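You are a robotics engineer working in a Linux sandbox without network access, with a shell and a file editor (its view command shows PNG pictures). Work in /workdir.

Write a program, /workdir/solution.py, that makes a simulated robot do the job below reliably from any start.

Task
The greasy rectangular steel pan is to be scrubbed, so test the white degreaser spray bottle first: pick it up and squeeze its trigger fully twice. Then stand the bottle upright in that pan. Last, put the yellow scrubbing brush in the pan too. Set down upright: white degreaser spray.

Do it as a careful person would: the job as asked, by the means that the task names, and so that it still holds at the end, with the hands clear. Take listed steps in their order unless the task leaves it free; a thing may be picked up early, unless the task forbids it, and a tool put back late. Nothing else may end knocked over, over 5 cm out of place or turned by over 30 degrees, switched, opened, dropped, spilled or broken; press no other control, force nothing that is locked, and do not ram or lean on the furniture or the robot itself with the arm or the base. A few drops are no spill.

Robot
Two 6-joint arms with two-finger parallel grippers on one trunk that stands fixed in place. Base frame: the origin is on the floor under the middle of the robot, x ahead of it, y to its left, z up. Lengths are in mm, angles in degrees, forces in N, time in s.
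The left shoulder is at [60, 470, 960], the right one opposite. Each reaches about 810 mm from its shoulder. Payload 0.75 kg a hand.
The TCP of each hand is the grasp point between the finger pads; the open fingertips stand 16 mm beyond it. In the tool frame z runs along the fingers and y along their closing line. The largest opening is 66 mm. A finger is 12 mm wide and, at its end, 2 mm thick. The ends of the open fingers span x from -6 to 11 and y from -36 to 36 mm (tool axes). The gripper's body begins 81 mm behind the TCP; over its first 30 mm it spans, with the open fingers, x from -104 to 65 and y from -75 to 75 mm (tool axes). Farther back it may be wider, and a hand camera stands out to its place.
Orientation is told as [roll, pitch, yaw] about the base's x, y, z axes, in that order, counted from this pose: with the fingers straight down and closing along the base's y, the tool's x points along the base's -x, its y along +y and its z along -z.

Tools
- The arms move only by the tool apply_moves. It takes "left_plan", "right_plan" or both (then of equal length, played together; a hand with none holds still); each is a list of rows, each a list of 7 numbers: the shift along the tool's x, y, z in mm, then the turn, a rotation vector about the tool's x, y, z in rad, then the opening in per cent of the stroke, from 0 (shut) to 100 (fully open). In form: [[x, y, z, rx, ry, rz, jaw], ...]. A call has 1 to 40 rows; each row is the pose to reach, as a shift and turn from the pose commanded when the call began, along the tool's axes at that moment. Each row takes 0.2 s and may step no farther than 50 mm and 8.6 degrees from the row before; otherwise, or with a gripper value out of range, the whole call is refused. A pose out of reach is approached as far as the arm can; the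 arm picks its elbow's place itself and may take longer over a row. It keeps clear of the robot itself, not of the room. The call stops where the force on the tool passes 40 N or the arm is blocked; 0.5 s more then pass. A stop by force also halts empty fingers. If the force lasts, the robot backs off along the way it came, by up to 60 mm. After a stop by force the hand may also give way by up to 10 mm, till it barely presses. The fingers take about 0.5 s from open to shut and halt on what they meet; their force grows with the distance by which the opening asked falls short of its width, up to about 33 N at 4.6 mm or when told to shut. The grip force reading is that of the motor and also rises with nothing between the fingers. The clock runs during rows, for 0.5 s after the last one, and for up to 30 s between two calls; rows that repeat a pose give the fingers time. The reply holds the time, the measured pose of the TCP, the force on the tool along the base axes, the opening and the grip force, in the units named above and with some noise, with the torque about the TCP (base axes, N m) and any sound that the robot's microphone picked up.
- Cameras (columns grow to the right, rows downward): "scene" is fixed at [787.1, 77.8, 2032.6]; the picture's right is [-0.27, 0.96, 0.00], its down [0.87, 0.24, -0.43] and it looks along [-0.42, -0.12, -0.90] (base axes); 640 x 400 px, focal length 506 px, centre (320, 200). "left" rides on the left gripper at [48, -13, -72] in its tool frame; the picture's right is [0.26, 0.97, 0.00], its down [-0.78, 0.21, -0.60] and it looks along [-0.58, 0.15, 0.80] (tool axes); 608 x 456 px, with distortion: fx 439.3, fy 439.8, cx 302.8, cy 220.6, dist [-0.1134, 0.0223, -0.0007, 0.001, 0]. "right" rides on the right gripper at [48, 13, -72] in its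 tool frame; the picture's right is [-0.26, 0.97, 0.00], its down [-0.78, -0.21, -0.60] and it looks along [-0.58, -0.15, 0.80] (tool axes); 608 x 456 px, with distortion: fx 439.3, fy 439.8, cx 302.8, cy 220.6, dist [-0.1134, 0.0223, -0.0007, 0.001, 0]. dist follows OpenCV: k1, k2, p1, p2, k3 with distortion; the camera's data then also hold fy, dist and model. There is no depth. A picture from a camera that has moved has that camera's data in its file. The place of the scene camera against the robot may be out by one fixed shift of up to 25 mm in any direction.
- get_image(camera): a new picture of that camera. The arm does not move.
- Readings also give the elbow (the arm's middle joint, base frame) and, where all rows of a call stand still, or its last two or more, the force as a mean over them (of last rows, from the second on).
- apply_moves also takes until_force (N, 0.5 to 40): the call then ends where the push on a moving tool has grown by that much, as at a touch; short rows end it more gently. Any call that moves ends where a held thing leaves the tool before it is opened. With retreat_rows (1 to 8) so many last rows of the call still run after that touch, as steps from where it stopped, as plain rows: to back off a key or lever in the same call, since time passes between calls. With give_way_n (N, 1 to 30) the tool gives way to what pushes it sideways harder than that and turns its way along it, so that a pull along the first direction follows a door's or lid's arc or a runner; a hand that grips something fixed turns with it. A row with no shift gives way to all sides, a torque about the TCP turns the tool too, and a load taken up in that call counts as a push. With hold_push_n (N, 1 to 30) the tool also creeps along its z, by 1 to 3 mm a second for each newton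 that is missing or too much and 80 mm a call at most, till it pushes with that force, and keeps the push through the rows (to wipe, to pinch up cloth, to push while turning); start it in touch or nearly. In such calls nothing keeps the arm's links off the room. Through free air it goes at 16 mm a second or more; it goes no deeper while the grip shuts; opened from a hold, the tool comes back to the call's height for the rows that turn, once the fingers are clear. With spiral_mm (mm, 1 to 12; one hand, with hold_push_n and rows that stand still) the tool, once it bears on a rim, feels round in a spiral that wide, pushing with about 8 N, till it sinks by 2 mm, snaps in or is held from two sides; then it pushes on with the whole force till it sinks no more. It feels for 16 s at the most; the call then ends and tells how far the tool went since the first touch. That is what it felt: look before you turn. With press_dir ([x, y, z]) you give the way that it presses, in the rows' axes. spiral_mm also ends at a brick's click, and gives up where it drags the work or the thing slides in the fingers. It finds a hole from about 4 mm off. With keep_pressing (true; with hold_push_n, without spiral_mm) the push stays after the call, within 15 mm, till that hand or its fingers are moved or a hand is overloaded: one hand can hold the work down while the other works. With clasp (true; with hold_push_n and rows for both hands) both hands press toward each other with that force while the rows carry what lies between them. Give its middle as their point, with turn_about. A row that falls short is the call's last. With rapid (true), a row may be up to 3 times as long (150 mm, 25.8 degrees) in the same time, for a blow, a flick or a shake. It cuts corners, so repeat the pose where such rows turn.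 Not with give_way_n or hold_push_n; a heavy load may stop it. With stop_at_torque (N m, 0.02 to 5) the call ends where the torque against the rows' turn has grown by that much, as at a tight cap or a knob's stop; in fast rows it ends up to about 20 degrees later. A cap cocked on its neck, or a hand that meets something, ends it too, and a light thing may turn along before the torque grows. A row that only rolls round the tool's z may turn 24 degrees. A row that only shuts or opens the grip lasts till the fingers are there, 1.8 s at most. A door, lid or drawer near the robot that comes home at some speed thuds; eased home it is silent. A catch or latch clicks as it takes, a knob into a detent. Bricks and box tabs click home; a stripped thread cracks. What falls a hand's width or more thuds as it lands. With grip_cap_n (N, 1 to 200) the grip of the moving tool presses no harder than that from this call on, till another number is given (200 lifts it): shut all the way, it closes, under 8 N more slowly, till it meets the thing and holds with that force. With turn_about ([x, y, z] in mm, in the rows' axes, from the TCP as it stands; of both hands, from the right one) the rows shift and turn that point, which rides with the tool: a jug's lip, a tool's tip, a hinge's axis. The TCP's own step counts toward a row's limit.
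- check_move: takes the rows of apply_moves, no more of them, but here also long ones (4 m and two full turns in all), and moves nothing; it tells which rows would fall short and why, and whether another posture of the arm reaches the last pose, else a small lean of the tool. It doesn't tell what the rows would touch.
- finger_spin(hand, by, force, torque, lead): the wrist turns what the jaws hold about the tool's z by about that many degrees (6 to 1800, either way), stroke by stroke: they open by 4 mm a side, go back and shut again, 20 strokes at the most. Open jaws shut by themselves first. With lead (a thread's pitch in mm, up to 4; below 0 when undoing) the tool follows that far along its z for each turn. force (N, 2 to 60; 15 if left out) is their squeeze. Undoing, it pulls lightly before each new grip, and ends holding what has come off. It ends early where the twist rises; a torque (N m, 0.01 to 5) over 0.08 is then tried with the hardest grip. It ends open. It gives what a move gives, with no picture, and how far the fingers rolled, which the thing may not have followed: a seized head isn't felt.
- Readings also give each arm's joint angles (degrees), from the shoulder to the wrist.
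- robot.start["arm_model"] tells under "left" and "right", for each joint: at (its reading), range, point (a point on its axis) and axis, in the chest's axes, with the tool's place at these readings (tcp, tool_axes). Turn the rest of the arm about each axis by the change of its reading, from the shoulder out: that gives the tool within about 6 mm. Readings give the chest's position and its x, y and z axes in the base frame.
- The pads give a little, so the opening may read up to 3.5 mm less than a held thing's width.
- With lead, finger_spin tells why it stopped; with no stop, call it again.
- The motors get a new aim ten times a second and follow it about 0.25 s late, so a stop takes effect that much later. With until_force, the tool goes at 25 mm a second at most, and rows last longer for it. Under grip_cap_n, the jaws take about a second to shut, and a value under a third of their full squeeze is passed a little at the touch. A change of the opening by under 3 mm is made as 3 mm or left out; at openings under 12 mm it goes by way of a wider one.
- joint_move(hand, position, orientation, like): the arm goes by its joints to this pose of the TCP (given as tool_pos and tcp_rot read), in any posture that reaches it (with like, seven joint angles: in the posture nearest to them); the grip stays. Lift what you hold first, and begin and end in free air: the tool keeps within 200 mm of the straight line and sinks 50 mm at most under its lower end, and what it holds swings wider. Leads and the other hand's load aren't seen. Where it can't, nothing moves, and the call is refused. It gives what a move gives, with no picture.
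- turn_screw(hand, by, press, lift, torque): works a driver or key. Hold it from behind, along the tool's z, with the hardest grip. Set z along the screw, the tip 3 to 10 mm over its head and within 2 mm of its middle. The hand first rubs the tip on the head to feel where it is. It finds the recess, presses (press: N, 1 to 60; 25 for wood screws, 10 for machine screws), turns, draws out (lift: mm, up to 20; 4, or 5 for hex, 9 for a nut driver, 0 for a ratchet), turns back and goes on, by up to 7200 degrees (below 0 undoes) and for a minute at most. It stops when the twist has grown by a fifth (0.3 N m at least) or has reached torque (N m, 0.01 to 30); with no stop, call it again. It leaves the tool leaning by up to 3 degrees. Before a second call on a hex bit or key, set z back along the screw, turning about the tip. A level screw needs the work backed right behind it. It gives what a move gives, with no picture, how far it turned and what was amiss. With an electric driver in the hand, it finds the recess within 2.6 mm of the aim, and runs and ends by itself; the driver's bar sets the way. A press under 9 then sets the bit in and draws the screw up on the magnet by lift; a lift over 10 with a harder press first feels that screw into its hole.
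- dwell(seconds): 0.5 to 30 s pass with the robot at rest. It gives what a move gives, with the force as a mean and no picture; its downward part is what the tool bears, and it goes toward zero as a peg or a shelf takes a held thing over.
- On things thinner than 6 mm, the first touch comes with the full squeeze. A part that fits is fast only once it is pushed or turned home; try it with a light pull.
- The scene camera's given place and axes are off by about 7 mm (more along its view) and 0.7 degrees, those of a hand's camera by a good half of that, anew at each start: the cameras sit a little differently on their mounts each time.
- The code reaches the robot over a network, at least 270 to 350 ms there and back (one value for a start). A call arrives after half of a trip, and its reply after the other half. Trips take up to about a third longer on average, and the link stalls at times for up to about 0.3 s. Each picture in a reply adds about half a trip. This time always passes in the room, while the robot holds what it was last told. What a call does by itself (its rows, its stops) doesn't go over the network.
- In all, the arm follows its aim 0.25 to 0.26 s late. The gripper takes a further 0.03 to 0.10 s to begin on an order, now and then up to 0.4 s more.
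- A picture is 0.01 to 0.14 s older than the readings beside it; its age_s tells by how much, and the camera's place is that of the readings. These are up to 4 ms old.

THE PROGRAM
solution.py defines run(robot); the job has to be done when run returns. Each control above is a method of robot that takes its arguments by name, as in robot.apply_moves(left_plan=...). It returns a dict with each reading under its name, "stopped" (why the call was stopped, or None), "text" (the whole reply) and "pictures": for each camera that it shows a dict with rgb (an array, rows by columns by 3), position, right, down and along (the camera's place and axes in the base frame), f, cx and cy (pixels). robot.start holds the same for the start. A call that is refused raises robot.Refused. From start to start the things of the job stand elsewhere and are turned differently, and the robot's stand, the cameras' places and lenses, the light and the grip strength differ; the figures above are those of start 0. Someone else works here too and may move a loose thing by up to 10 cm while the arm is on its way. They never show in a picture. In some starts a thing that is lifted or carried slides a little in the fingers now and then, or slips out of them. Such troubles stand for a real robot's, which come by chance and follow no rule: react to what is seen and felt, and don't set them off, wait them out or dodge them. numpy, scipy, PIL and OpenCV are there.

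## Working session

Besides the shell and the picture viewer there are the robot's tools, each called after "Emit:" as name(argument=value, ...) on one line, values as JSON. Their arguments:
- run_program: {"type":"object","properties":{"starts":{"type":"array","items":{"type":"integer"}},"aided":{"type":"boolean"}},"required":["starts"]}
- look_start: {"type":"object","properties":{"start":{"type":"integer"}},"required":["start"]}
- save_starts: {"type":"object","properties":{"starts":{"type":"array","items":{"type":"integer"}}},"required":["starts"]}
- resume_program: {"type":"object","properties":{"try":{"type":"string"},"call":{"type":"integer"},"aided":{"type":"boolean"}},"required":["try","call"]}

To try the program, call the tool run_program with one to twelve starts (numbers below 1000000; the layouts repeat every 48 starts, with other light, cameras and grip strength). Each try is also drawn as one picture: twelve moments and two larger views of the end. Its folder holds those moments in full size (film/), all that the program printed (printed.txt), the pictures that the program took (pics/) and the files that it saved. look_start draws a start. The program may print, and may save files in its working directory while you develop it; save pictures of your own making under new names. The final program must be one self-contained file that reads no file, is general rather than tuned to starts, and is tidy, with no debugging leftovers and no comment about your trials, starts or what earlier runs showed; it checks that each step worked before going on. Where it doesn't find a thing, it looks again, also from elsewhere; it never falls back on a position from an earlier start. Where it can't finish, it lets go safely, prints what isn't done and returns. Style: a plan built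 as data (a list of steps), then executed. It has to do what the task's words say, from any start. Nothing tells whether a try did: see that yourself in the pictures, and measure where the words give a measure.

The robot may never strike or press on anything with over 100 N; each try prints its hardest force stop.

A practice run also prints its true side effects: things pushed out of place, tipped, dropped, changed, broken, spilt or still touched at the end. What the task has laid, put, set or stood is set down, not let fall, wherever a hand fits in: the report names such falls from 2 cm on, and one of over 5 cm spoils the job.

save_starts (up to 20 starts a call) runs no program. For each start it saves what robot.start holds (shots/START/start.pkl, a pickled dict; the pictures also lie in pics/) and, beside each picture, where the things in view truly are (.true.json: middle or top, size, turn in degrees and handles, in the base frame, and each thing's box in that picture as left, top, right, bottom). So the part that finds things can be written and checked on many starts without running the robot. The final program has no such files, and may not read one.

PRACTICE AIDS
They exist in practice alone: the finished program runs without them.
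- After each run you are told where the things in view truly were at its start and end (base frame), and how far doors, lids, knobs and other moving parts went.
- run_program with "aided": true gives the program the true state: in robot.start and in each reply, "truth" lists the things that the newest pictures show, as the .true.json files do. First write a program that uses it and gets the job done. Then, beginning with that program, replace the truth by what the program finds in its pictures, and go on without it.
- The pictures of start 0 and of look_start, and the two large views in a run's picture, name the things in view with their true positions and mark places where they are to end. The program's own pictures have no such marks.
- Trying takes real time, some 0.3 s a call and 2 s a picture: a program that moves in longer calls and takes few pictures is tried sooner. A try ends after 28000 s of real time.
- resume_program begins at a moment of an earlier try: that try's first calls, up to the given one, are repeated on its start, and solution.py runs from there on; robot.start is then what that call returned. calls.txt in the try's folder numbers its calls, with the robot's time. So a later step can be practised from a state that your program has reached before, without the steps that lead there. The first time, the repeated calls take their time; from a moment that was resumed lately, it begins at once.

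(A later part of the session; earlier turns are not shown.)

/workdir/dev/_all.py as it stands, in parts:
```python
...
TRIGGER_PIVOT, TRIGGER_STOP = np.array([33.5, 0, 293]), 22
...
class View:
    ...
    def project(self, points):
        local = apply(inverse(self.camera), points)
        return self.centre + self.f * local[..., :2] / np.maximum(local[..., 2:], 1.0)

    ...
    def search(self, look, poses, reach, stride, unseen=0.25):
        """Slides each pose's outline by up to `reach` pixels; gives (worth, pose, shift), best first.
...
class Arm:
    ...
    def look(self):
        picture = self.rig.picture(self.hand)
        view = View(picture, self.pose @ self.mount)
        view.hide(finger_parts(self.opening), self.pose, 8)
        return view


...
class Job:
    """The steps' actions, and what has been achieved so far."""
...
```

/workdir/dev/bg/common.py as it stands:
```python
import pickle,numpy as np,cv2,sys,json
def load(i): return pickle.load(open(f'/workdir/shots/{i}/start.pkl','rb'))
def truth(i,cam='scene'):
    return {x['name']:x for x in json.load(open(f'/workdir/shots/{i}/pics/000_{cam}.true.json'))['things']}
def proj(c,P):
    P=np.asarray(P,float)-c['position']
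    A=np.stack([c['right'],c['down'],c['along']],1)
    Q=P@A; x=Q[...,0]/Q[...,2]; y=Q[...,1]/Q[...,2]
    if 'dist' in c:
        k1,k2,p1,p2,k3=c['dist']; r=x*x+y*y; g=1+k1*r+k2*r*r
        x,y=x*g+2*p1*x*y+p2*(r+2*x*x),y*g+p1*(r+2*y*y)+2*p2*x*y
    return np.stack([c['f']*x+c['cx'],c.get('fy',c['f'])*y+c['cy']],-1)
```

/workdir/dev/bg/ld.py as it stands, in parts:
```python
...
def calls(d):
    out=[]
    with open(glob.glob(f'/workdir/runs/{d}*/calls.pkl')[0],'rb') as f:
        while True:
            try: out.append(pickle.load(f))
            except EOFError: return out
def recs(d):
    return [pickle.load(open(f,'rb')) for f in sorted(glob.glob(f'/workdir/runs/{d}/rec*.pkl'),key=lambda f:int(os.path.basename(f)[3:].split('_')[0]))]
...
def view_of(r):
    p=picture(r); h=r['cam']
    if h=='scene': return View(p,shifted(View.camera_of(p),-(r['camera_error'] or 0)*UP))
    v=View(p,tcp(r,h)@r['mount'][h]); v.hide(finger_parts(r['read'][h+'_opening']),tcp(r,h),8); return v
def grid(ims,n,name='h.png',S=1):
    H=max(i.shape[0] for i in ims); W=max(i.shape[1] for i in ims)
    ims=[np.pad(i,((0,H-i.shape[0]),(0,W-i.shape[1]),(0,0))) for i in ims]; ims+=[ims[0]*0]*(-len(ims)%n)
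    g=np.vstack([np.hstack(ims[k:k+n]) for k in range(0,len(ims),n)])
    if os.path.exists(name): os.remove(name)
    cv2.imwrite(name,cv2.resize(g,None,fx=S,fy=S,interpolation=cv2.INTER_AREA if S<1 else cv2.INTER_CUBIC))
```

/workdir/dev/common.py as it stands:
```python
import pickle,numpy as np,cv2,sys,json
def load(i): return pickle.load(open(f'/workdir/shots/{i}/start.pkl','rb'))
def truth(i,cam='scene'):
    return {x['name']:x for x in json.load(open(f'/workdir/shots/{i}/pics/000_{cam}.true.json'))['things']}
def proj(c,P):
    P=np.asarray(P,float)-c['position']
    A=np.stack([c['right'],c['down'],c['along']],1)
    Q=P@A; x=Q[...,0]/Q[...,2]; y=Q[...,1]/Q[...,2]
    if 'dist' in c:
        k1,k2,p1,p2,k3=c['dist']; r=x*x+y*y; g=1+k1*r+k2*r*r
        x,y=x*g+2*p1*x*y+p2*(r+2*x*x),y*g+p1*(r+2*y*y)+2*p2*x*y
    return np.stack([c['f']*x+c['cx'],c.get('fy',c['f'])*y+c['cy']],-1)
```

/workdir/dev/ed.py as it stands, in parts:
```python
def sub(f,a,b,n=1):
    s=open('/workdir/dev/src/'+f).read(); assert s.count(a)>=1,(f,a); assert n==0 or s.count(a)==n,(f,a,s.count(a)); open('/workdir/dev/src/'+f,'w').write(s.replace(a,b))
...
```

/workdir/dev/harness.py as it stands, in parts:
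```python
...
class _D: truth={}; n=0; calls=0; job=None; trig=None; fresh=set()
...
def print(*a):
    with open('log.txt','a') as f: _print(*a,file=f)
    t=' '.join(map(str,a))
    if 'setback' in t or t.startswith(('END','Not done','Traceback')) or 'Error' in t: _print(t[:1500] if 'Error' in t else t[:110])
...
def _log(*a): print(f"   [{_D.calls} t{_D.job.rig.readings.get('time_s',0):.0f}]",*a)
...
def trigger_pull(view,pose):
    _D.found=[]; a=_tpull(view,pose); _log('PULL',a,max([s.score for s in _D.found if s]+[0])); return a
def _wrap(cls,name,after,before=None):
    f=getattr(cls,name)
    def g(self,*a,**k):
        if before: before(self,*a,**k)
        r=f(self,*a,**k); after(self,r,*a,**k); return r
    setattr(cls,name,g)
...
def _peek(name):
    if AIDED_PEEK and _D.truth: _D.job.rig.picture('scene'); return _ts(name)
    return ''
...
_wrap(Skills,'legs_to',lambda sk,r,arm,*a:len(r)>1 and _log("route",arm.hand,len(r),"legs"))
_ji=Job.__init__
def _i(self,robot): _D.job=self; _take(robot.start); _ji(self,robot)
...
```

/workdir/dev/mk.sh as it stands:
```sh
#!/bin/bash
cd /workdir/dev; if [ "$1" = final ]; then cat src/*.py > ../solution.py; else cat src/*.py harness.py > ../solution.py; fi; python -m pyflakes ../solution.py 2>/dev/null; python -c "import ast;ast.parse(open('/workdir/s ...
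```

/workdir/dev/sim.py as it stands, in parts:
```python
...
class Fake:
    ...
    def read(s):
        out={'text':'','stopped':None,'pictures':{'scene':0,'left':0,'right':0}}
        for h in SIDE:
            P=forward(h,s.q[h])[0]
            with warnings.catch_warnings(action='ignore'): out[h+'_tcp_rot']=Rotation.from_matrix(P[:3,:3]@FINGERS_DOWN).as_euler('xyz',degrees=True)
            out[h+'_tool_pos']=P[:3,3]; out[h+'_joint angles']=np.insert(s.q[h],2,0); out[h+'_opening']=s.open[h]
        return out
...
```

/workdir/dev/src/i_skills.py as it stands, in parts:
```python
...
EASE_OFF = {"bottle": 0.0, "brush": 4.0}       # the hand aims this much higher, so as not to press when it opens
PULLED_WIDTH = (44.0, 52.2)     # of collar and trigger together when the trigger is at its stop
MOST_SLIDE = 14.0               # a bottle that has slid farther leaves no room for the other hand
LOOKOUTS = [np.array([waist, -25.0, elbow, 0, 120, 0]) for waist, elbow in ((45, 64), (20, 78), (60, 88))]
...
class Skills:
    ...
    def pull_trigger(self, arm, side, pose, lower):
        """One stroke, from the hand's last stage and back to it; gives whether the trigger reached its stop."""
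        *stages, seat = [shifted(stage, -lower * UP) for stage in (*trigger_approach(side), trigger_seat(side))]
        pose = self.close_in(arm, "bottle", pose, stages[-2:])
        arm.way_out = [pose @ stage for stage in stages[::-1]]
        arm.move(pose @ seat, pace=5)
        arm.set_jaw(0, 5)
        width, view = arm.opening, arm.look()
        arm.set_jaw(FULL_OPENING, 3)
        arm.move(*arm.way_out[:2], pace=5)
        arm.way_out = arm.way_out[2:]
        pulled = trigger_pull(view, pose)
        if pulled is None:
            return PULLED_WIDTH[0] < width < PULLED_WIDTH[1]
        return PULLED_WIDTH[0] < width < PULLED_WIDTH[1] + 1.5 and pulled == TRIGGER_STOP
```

```bash
cd /workdir; ls runs/041_start4069 runs/041_start4069/film | head -100 | tr '\n' ' '; grep -H "picked.*brush\|touch\|over pan" runs/041*/log.txt | grep -v "open 3[0-9]" | cut -c1-220 | sed 's/runs.041_start//; s/.log.txt//' | grep -v "believed \[.*14[0-9]\.[0-9]*\] true.*tilt [0-5] "; cat dev/ld.py
```

```text
runs/041_start4069: calls.pkl calls.txt film film.png log.txt pics printed.txt rec01_scene.pkl rec02_scene.pkl rec03_right.pkl rec04_right.pkl rec05_right.pkl rec06_right.pkl rec07_right.pkl rec08_right.pkl rec09_right.pkl rec10_scene.pkl rec11_right.pkl rec12_scene.pkl rec13_scene.pkl rec14_left.pkl rec15_left.pkl rec16_left.pkl rec17_left.pkl rec18_left.pkl rec19_left.pkl rec20_left.pkl rec21_scene.pkl rec22_left.pkl rec23_left.pkl rec24_right.pkl rec25_right.pkl rec26_right.pkl rec27_right.pkl rec28_right.pkl rec29_left.pkl rec30_right.pkl rec31_right.pkl rec32_scene.pkl rec33_right.pkl rec34_left.pkl rec35_right.pkl rec36_right.pkl rec37_scene.pkl rec38_right.pkl rec39_scene.pkl rec40_left.pkl rec41_left.pkl rec42_scene.pkl rec43_scene.pkl rec44_left.pkl rec45_scene.pkl rec46_scene.pkl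 rec47_scene.pkl rec48_right.pkl rec49_right.pkl rec50_right.pkl rec51_right.pkl rec52_scene.pkl rec53_scene.pkl rec54_scene.pkl rec55_scene.pkl solution.py  runs/041_start4069/film: 00_0s.png 01_22s.png 02_45s.png 03_84s.png 04_109s.png 05_136s.png 06_173s.png 07_201s.png 08_239s.png 09_294s.png 10_348s.png 11_368s.png 2028:   [76 t158] over pan sc 0.70 seen 0.59 bias [-2.5 24.9  3.1] believed [ 63.3 -55.8 139.5] true [514.8  81.6 998. ] yaw 137 tilt 1 inpan [-61.   56.9 143. ]
2028:   [86 t181] over pan sc 0.48 seen 0.75 bias [-2.5 24.9  3.1] believed [ 68.1 -38.3 139.1] true [511.  100.6 989. ] yaw 158 tilt 2 inpan [-65.9  38.2 134. ]
2028:   [99 t204] touch 3.4 xy [ 0.6 -0.6] open 29.9 true [509.1  99.7 859. ] yaw 159 tilt 0 inpan [-63.8  38.2   4. ]
2028:   [128 t255] picked right brush open 22.8 grip [-5.3 -0.5 71.6] bias [-2.7 32.6 -4.4] true [ 375. -482.  989.] yaw 160 tilt 0
2028:   [133 t271] over pan sc 0.68 seen 0.63 bias [-6.9 22.6 -4.4] believed [-18.2   1.4 171.8] true [410.  80. 991.] yaw -105 tilt 22 inpan [ 33.9  12.4 136. ]
2028:   [136 t275] over pan sc 0.75 seen 0.53 bias [-8.5 22.8 -4.4] believed [-32.1 -11.4 160.1] true [406.  67. 991.] yaw -106 tilt 14 inpan [ 43.2  22.3 136. ]
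2028:   [149 t299] touch 1.5 xy [0.6 0.2] open 22.8 true [400.  62. 859.] yaw -107 tilt 0 inpan [50.7 24.2  4. ]
2052:   [109 t241] over pan sc 0.86 seen 0.34 bias [-19.4 -39.6  -1.3] believed [ 59.1 -46.  139. ] true [571.   48.9 988. ] yaw 128 tilt 2 inpan [ 55.  -49.3 133. ]
2052:   [148 t322] picked right brush open 21.6 grip [-4.8 -1.6 66.4] bias [-22.4 -21.7   3.3] true [ 438. -190.  989.] yaw -72 tilt 0
2052:   [161 t354] touch -5.2 xy [ 1.2 -0. ] open 21.6 true [308. -88. 855.] yaw 152 tilt 0
2052:   [187 t402] picked left brush open 21.0 grip [-4.  -1.  64.9] bias [-19.  -29.8   0.3] true [310. -93. 989.] yaw 153 tilt 16
2052:   [191 t412] over pan sc 0.85 seen 0.28 bias [-19.  -29.8   0.3] believed [-40.1  37.7 136.5] true [464. 118. 992.] yaw -156 tilt 1 inpan [-39.9  35.7 137. ]
2052:   [207 t442] touch -2.3 xy [ 1.6 -2.5] open 21.0 true [465. 117. 859.] yaw -156 tilt 0 inpan [-39.1  34.5   4. ]
4048:   [80 t185] over pan sc 0.66 seen 0.68 bias [ -7.3 -11.7   4.4] believed [ 75.5  59.3 138.5] true [371.2 126.  993. ] yaw -162 tilt 3 inpan [-66.2 -56.3 138. ]
4048:   [121 t258] picked right brush open 21.1 grip [-7.5 -1.3 67.1] bias [-7.3  3.2 -0.9] true [ 364. -209.  991.] yaw 23 tilt 1
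4048:   [124 t266] over pan sc 0.80 seen 0.28 bias [-7.3  3.2 -0.9] believed [-42.1  13.6 166.4] true [423.  16. 998.] yaw 52 tilt 16 inpan [ 47.9 -14.2 143. ]
4048:   [137 t290] touch -1.2 xy [-0.4  1.4] open 21.3 true [418.  12. 859.] yaw 53 tilt 0 inpan [ 51.5 -19.6   4. ]
4052:   [116 t228] picked right brush open 21.1 grip [-7.3 -0.5 65.6] bias [-12.3 -24.   -1. ] true [ 466. -273.  990.] yaw -16 tilt 0
4052:   [120 t244] over pan sc 0.95 seen 0.30 bias [-12.3 -24.   -1. ] believed [-45.4  10.8 164.9] true [410.  93. 993.] yaw 56 tilt 13 inpan [-52.1   0.3 138. ]
4052:   [132 t267] touch 5.0 xy [-0.9  2.9] open 21.1 true [405.  90. 859.] yaw 56 tilt 0 inpan [-56.9  -3.    4. ]
4054:   [124 t269] picked right brush open 21.6 grip [-5.8 -0.3 69.7] bias [  6.9 -28.8  -2.4] true [ 435. -375.  986.] yaw 162 tilt 1
4054:   [127 t280] over pan sc 0.72 seen 0.20 bias [  6.9 -28.8  -2.4] believed [ 40.7  -2.6 162.4] true [341. -19. 995.] yaw -63 tilt 19 inpan [-38.4 -13.  140. ]
4054:   [141 t306] touch -1.9 xy [2.3 2. ] open 21.4 true [339. -25. 859.] yaw -65 tilt 0 inpan [-40.1 -19.1   4. ]
4057:   [127 t288] picked right brush open 22.8 grip [-4.9 -1.1 70.3] bias [35.3 -3.6 -3.6] true [ 426. -325.  989.] yaw 82 tilt 0
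4057:   [130 t299] over pan sc 0.92 seen 0.47 bias [30.2 -5.2 -3.6] believed [ -9.4 -48.8 162.7] true [417.  85. 998.] yaw 59 tilt 15 inpan [ 21.4  45.  143. ]
4057:   [144 t326] touch -1.0 xy [0.8 0.6] open 22.8 true [410.  79. 859.] yaw 60 tilt 2 inpan [28.9 39.5  4. ]
4058:   [128 t283] over pan sc 0.60 seen 0.39 bias [-20.2 -12.4   1.4] believed [ 68.2  56.8 138.9] true [396.4 115.5 997. ] yaw 122 tilt 4 inpan [ 62.4  60.8 142. ]
4058:   [130 t286] over pan sc 0.58 seen 0.38 bias [-20.2 -12.4   1.4] believed [ 82.4  52.1 138.9] true [401.5 127.5 996. ] yaw 123 tilt 3 inpan [ 74.6  56.1 141. ]
4058:   [169 t355] picked right brush open 21.8 grip [-4.1  0.6 68.7] bias [-25.6   1.5  -1.5] true [ 392. -414.  991.] yaw -172 tilt 0
4058:   [172 t366] over pan sc 0.74 seen 0.43 bias [-25.6   1.5  -1.5] believed [-45.2  23.3 163.1] true [422.   1. 993.] yaw -136 tilt 16 inpan [-51.1  31.2 138. ]
4058:   [186 t392] touch -0.2 xy [0.7 1.2] open 21.6 true [419.  -6. 859.] yaw -135 tilt 0 inpan [-58.2  34.    4. ]
4059:   [85 t190] over pan sc 0.76 seen 0.58 bias [ 2.3 12.8 -0.3] believed [ 64.2 -25.1 139. ] true [487.8 112.  988. ] yaw 153 tilt 2 inpan [ 63.6 -27.7 133. ]
4059:   [87 t193] over pan sc 0.79 seen 0.43 bias [ 2.3 12.8 -0.3] believed [ 68.5 -35.9 141. ] true [497.8 104.  990. ] yaw 153 tilt 2 inpan [ 68.1 -39.7 135. ]
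4061:   [116 t243] picked right brush open 23.1 grip [-5.7  0.6 71. ] bias [-11.9  19.2  -1.8] true [ 420. -246.  987.] yaw -116 tilt 1
4061:   [119 t251] over pan sc 0.77 seen 0.49 bias [-10.8  11.5  -1.8] believed [-38.3  -5.  160.1] true [494.   5. 991.] yaw -147 tilt 16 inpan [-48.7   6.6 136. ]
4061:   [134 t279] touch -0.3 xy [0.1 1. ] open 23.1 true [489.  -7. 859.] yaw -146 tilt 1 inpan [-60.4  12.2   4. ]
4063:   [78 t178] over pan sc 0.62 seen 0.59 bias [ -7.  -29.7   5.7] believed [ 78.3 -69.5 139.6] true [484.5  52.6 982. ] yaw 32 tilt 2 inpan [ 75.3 -71.6 127. ]
4063:   [122 t257] picked right brush open 23.0 grip [-4.4 -0.5 71.8] bias [-12.4 -22.    4.9] true [ 319. -294.  987.] yaw 94 tilt 1
4063:   [126 t270] over pan sc 0.84 seen 0.44 bias [-12.4 -22.    4.9] believed [-51.2   8.2 147.9] true [347. 109. 989.] yaw 68 tilt 10 inpan [-53.    3.4 134. ]
4063:   [141 t298] touch -0.0 xy [-0.5  0.7] open 23.0 true [345. 105. 859.] yaw 68 tilt 3 inpan [-55.6  -0.3   4. ]
4065:   [118 t243] picked right brush open 20.8 grip [-4.4 -0.5 66.5] bias [ 6.8 18.8 -2.4] true [ 440. -219.  991.] yaw -79 tilt 0
4065:   [131 t273] touch 0.2 xy [0.4 1. ] open 20.8 true [334. -31. 855.] yaw 145 tilt 1
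4065:   [160 t325] picked left brush open 21.3 grip [-3.9 -2.  66.4] bias [17.1 14.2 -3.4] true [338. -35. 990.] yaw 145 tilt 16
4065:   [166 t350] over pan sc 0.90 seen 0.30 bias [17.1 14.2 -3.4] believed [ 66.7  11.8 136.6] true [515. 219. 985.] yaw 111 tilt 3 inpan [ 82.5  18.3 130. ]
4065:   [180 t376] touch 1.4 xy [2.6 1.2] open 21.1 true [518. 217. 859.] yaw 110 tilt 0 inpan [85.3 16.1  4. ]
4069:   [156 t314] picked right brush open 23.8 grip [-1.7  1.4 68.6] bias [-31.   16.8  -0.2] true [ 368. -365.  960.] yaw 26 tilt 20
4069:   [160 t329] over pan sc 0.67 seen 0.41 bias [-31.   16.8  -0.2] believed [-40.4  19.6 177. ] true [341. 158. 981.] yaw 70 tilt 44 inpan [ 47.4 -14.7 126. ]
4069:   [170 t348] touch 30.1 xy [0.7 0.9] open 23.8 true [338. 149. 856.] yaw 68 tilt 23 inpan [51.6 -6.2  1. ]
import glob,pickle,os
src=''.join(open(f).read() for f in sorted(glob.glob('/workdir/dev/src/*.py')))
open('/workdir/dev/_all.py','w').write(src)
from _all import *
from common import load,truth
def rec(d,k): return pickle.load(open(glob.glob(f'/workdir/runs/{d}*/rec{k:02d}_*.pkl')[0],'rb'))
def true_pose(t):
    n=t['name']
    if 'degreaser' in n:
        P=standing(*t['centre'][:2],t['centre'][2]-155,t['yaw']+180); return P@pose_of((-6.5,0,0))
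    return standing(*t['centre'][:2],t['foot_top_z'][0],t['yaw'])
def draw(view,items,S=1):
    im=np.clip(view.rgb[:,:,::-1],0,255); im=(im*(0.7+0.3*view.open[...,None])).astype(np.uint8)
    im=cv2.resize(im,None,fx=S,fy=S,interpolation=cv2.INTER_CUBIC)
    for parts,pose in items:
        _,px,_=view.outline(parts,pose,250)
        for u,v in px:
            if abs(u)<3000 and abs(v)<3000: cv2.circle(im,(int((u+.5)*S),int((v+.5)*S)),1 if S>1 else 1,(0,0,255),-1)
    return im

def calls(d):
    out=[]
    with open(glob.glob(f'/workdir/runs/{d}*/calls.pkl')[0],'rb') as f:
        while True:
            try: out.append(pickle.load(f))
            except EOFError: return out
def recs(d):
    return [pickle.load(open(f,'rb')) for f in sorted(glob.glob(f'/workdir/runs/{d}/rec*.pkl'),key=lambda f:int(os.path.basename(f)[3:].split('_')[0]))]
def picture(r):
    p=dict(r['pic'])
    if np.ndim(p['rgb'])<3: p['rgb']=cv2.imdecode(p['rgb'],1)
    return p
def tcp(r,h):
    return pose_of(r['read'][h+'_tool_pos'],Rotation.from_euler('xyz',r['read'][h+'_tcp_rot'],degrees=True).as_matrix()@FINGERS_DOWN)
def view_of(r):
    p=picture(r); h=r['cam']
    if h=='scene': return View(p,shifted(View.camera_of(p),-(r['camera_error'] or 0)*UP))
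    v=View(p,tcp(r,h)@r['mount'][h]); v.hide(finger_parts(r['read'][h+'_opening']),tcp(r,h),8); return v
def grid(ims,n,name='h.png',S=1):
    H=max(i.shape[0] for i in ims); W=max(i.shape[1] for i in ims)
    ims=[np.pad(i,((0,H-i.shape[0]),(0,W-i.shape[1]),(0,0))) for i in ims]; ims+=[ims[0]*0]*(-len(ims)%n)
    g=np.vstack([np.hstack(ims[k:k+n]) for k in range(0,len(ims),n)])
    if os.path.exists(name): os.remove(name)
    cv2.imwrite(name,cv2.resize(g,None,fx=S,fy=S,interpolation=cv2.INTER_AREA if S<1 else cv2.INTER_CUBIC))
```

```bash
cd /workdir/dev; cat > x4.py <<'E'
from ld import *
np.set_printoptions(suppress=True,precision=1,linewidth=200)
R=recs('041_start4069')
ims=[]
for k in (50,51,52,53):
    r=R[k]; v=view_of(r); im=np.clip(v.rgb[:,:,::-1],0,255).astype(np.uint8)
    if r['cam']=='scene':
        t=r['truth']['scrubbing brush']; print(t)
        u,w=v.project(np.array(t['centre'])).astype(int)
        im=cv2.resize(im[max(w-60,0):w+60,max(u-80,0):u+80],None,fx=4,fy=4,interpolation=cv2.INTER_CUBIC)
    ims.append(im)
grid(ims,2)
for c in calls('041_start4069')[150:174]:
    print(c[0],c[1],len(c[2].get('right_plan',[])),c[3]['right_tool_pos'],c[3]['right_tcp_rot'],c[3]['right_opening'],c[3]['right_grasp_force'],c[3]['right_wrist_force'])
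E
python x4.py
```

```text
{'name': 'scrubbing brush', 'centre': [368.0, -365.0, 1027.0], 'size': [163.0, 63.0, 84.0], 'yaw': 26.0, 'tilt': 20, 'foot_top_z': [960.0, 1095.0], 'handles': [[350.0, -373.0, 1055.0]]}
{'name': 'scrubbing brush', 'centre': [341.0, 158.0, 1069.0], 'size': [163.0, 63.0, 84.0], 'yaw': 70.0, 'tilt': 44, 'foot_top_z': [981.0, 1157.0], 'handles': [[329.0, 130.0, 1087.0]]}
{'name': 'scrubbing brush', 'centre': [338.0, 149.0, 927.0], 'size': [163.0, 63.0, 84.0], 'yaw': 68.0, 'tilt': 23, 'foot_top_z': [856.0, 998.0], 'handles': [[329.0, 129.0, 954.0]]}
151 apply_moves 13 [357.2, -369.7, 923.5] [0.8, -30.7, 25.0] 65.6 0.0 [-5.2, -2.3, 4.4]Traceback (most recent call last):
  File "/workdir/dev/x4.py", line 14, in <module>
    print(c[0],c[1],len(c[2].get('right_plan',[])),c[3]['right_tool_pos'],c[3]['right_tcp_rot'],c[3]['right_opening'],c[3]['right_grasp_force'],c[3]['right_wrist_force'])
                                                   ~~~~^^^^^^^^^^^^^^^^^^
KeyError: 'right_tool_pos'
```

View /workdir/dev/h.png

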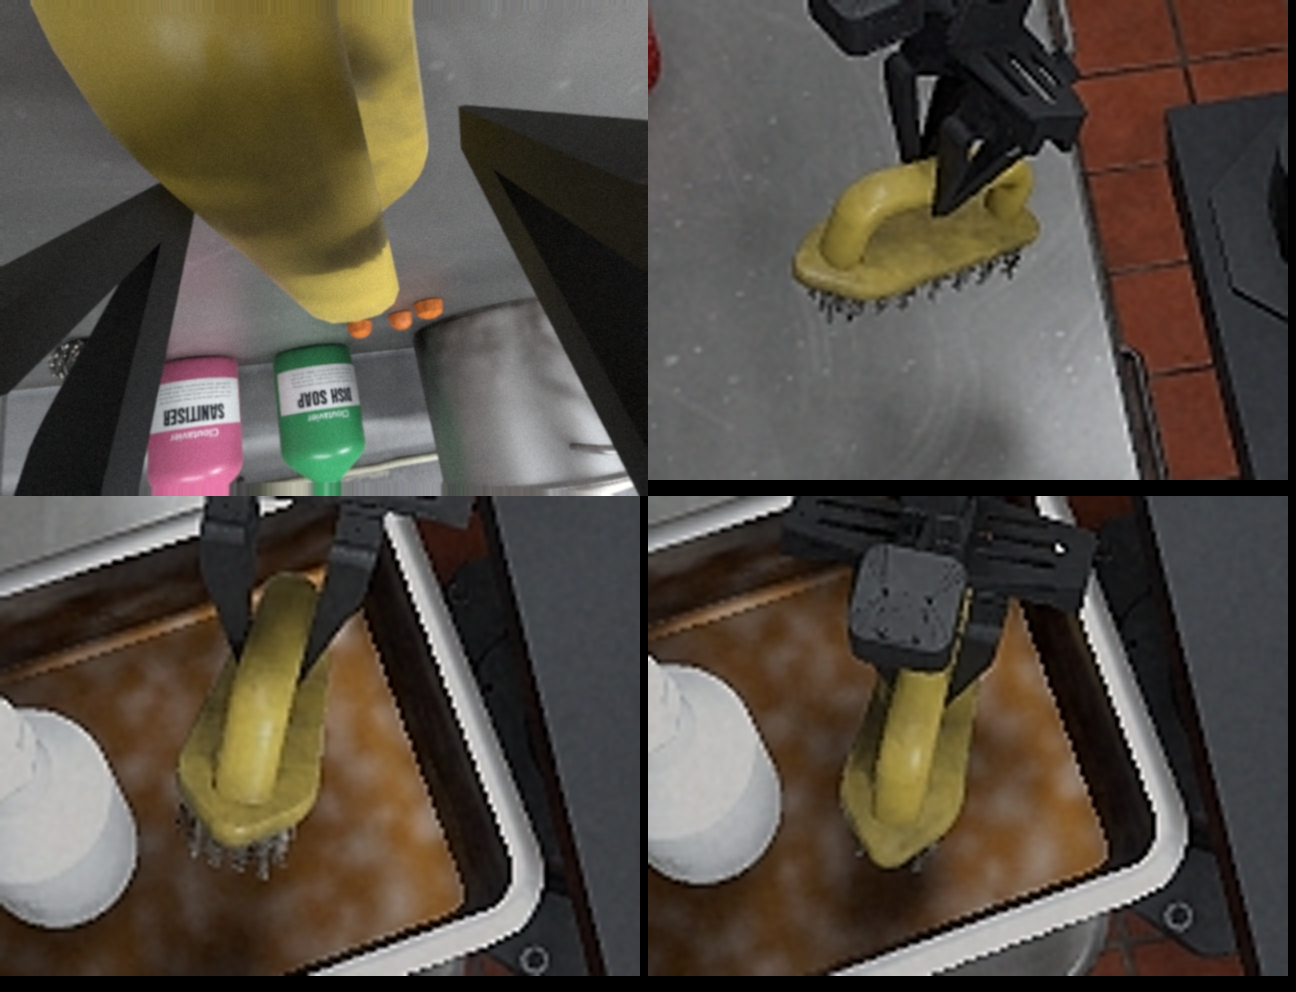

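```bash
cd /workdir; python - <<'E'
import glob,re
rows=[]
for f in sorted(glob.glob('runs/0[34]*/log.txt')):
    L=open(f).read().split('\n'); last=None
    for l in L:
        m=re.search(r'SHUT ([\d.]+).*trigger ([\d.]+)',l)
        if m: last=[f[5:18],float(m[1]),float(m[2]),None]; rows.append(last)
        m=re.search(r'PULL (\w+)',l)
        if m and last: last[3]=m[1]
print(len(rows))
print([r for r in rows if r[2]<21.5 or r[3] not in('22',None)])
import numpy as np
print(np.histogram([r[1] for r in rows if r[2]>=21.5],np.arange(45,54,.5)))
E
grep -l "slipped" runs/*/log.txt | head; grep -c SLIDE runs/04*/log.txt runs/03[5-9]*/log.txt | grep -v ":0"
```

```text
115
[['032_start45/l', 52.9, 20.0, None], ['032_start46/l', 50.9, 20.1, None], ['034_start45/l', 52.9, 20.0, None], ['034_start45/l', 53.8, 18.4, None], ['034_start45/l', 54.0, 17.7, None], ['034_start45/l', 51.0, 19.7, None], ['036_start2028', 56.8, 12.6, None], ['036_start2028', 57.1, 13.4, None], ['036_start2028', 57.1, 13.4, None], ['036_start2028', 57.1, 13.5, None], ['036_start2028', 56.4, 13.4, None], ['036_start2028', 57.1, 13.6, None], ['036_start2028', 56.8, 13.8, None], ['036_start2028', 56.8, 13.7, None], ['036_start2028', 56.8, 13.7, None], ['036_start2028', 56.8, 13.7, None], ['036_start2028', 55.8, 13.8, None], ['036_start2028', 57.5, 13.9, None], ['036_start2028', 56.4, 13.8, None], ['036_start2028', 56.1, 14.7, None], ['036_start2028', 56.8, 11.4, None], ['036_start2028', 57.5, 11.6, None], ['036_start2028', 59.2, 6.9, None], ['036_start2028', 58.8, 6.9, None], ['038_start2028', 57.1, 13.8, None], ['038_start2028', 56.4, 13.7, None], ['040_start3033', 47.2, 22.0, 'None'], ['040_start3041', 47.1, 22.0, 'None'], ['041_start4058', 49.9, 22.0, '20']]
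(array([ 0,  0,  0,  2,  3,  2,  2,  7,  8, 12, 21, 28,  3,  1,  0,  0,  0]), array([45. , 45.5, 46. , 46.5, 47. , 47.5, 48. , 48.5, 49. , 49.5, 50. ,
       50.5, 51. , 51.5, 52. , 52.5, 53. , 53.5]))
runs/040_start2028/log.txt:1
runs/036_start2031/log.txt:1
runs/036_start2034/log.txt:1
```

```bash
cd /workdir/dev; (timeout 570 python sim.py "range(0,48,2)" j > s0.txt 2>&1 &) ; timeout 570 python sim.py "range(1,48,2)" j > s1.txt 2>&1; sleep 5; cut -c1-170 s0.txt s1.txt
```

```text
0 OK  15s (5, 'bottle:l:None') 571 sing 0 rbo rbr |
2 OK  35s (6, 'bottle:r:None') 572 sing 0 moved pan lbo slide lbo rbr lbr | the bottle has slid in the fingers*1;
4 OK  25s (7, 'bottle:l:None') 569 sing 0 rbo slide rbo rbr |
6 OK  12s (6, 'bottle:l:None') 559 sing 0 rbo rbr |
8 OK  16s (5, 'bottle:l:None') 574 sing 0 rbo rbr lbr |
10 OK  26s (5, 'bottle:l:None') 586 sing 0 rbo slide rbo rbr lbr |
12 OK  31s (5, 'bottle:l:None') 578 sing 0 moved bottle rbo slide rbo rbr | the bottle has been moved*1;
14 OK  18s (4, 'bottle:l:None') 567 sing 0 moved bottle rbo rbr | the bottle has been moved*1;
16 OK  19s (5, 'bottle:l:None') 579 sing 0 rbo rbr |
18 OK  20s (4, 'bottle:l:None') 603 sing 0 rbo rbr lbr |
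20 OK  13s (6, 'bottle:l:None') 577 sing 0 rbo rbr |
22 OK  15s (5, 'bottle:l:None') 564 sing 0 rbo rbr |
24 OK  15s (4, 'bottle:l:None') 578 sing 0 rbo lbr |
26 OK  26s (4, 'bottle:l:None') 572 sing 0 moved pan rbo rbo rbr lbr |
28 OK  26s (5, 'bottle:l:None') 572 sing 0 rbo slide rbo rbr lbr |
30 OK  24s (4, 'bottle:l:None') 593 sing 0 moved pan rbo rbr |
32 OK  23s (5, 'bottle:l:None') 592 sing 0 moved pan rbo rbo rbr |
34 OK  25s (5, 'bottle:l:None') 597 sing 0 moved bottle rbo rbr lbr | the bottle has been moved*1;
36 OK  29s (5, 'bottle:l:None') 585 sing 0 moved pan rbo rbo rbr lbr |
38 OK  31s (5, 'bottle:l:None') 572 sing 0 moved bottle rbo slide rbo rbr lbr | the bottle has slid in the fingers*1;
40 OK  44s (6, 'bottle:l:None') 599 sing 0 moved pan rbo slide rbo rbr lbr | the bottle has slid in the fingers*1;
1 OK  20s (6, 'bottle:l:None') 572 sing 0 moved bottle rbo rbr lbr | the bottle has been moved*1;
3 OK  14s (5, 'bottle:l:None') 571 sing 0 moved brush rbo rbr |
5 OK  21s (5, 'bottle:l:None') 591 sing 25 moved pan rbo rbr lbr |
7 OK  13s (4, 'bottle:l:None') 585 sing 0 rbo lbr |
9 OK  16s (5, 'bottle:l:None') 575 sing 0 moved bottle rbo lbr | the bottle has been moved*1;
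11 OK  30s (-4, 'pan:r:bottle') 579 sing 0 rbo slide rbo rbr lbr | the bottle has slid in the fingers*1;
13 OK  26s (4, 'bottle:r:None') 584 sing 0 moved bottle rbo lbo rbr | the bottle has been moved*1;
15 OK  20s (5, 'bottle:l:None') 601 sing 0 moved pan rbo slide rbr lbr |
17 OK  29s (6, 'bottle:r:None') 572 sing 0 moved pan rbo lbo rbr lbr |
19 OK  19s (6, 'bottle:l:None') 579 sing 0 moved pan rbo rbr lbr |
21 OK  21s (5, 'bottle:l:None') 567 sing 0 moved pan rbo slide rbo rbr |
23 OK  32s (6, 'bottle:l:None') 576 sing 0 rbo slide rbo rbr lbr | the bottle has slid in the fingers*1;
25 OK  15s (5, 'bottle:l:None') 573 sing 0 moved brush rbo rbr |
27 OK  24s (5, 'bottle:l:None') 572 sing 0 rbo rbo rbr |
29 OK  13s (5, 'bottle:l:None') 571 sing 0 moved brush rbo rbr |
31 OK  16s (4, 'bottle:l:None') 563 sing 0 rbo rbr |
33 OK  21s (6, 'bottle:l:None') 597 sing 0 rbo rbr lbr |
35 OK  19s (5, 'bottle:l:None') 569 sing 0 rbo rbo rbr |
37 OK  18s (5, 'bottle:l:None') 600 sing 0 moved brush rbo rbr lbr |
39 OK  13s (6, 'bottle:l:None') 576 sing 0 rbo rbr |
41 OK  13s (5, 'bottle:r:None') 568 sing 0 lbo lbr |
43 OK  31s (6, 'bottle:l:None') 561 sing 0 rbo rbr |
45 OK  23s (4, 'bottle:l:None') 574 sing 0 rbo rbr lbr |
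47 OK  30s (6, 'bottle:l:None') 578 sing 0 moved pan rbo slide rbo rbr | the bottle has slid in the fingers*1;
```

```bash
cd /workdir/dev; cat ed.py; python - <<'E'
from ed import *
sub('i_skills.py','''PULLED_WIDTH = (44.0, 52.2)     # of collar and trigger together when the trigger is at its stop
''','''# The width of collar and trigger together in a full pull: the least, and the most by the angle that a picture shows.
LEAST_PULLED, MOST_PULLED = 44.0, {TRIGGER_STOP: 53.7, 20: 50.6, None: 52.2}
''')
sub('i_skills.py','''        pulled = trigger_pull(view, pose)
        if pulled is None:
            return PULLED_WIDTH[0] < width < PULLED_WIDTH[1]
        return PULLED_WIDTH[0] < width < PULLED_WIDTH[1] + 1.5 and pulled == TRIGGER_STOP
''','''        return LEAST_PULLED < width < MOST_PULLED.get(trigger_pull(view, pose), 0)
''')
E
python - <<'E'
s=open('/workdir/dev/harness.py').read()
s=s.replace("_ji=Job.__init__","_wrap(Skills,'keep_height',lambda sk,r,arm:arm.held=='brush' and (_peek('brush'),arm.look(),_log('brushlook',_D.n)))\n_ji=Job.__init__")
open('/workdir/dev/harness.py','w').write(s)
E
./mk.sh
```

```text
def sub(f,a,b,n=1):
    s=open('/workdir/dev/src/'+f).read(); assert s.count(a)>=1,(f,a); assert n==0 or s.count(a)==n,(f,a,s.count(a)); open('/workdir/dev/src/'+f,'w').write(s.replace(a,b))
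def cut(f,a,b,new):
    s=open('/workdir/dev/src/'+f).read(); i=s.index(a); j=s.index(b,i) if b else len(s); open('/workdir/dev/src/'+f,'w').write(s[:i]+new+s[j:])
```

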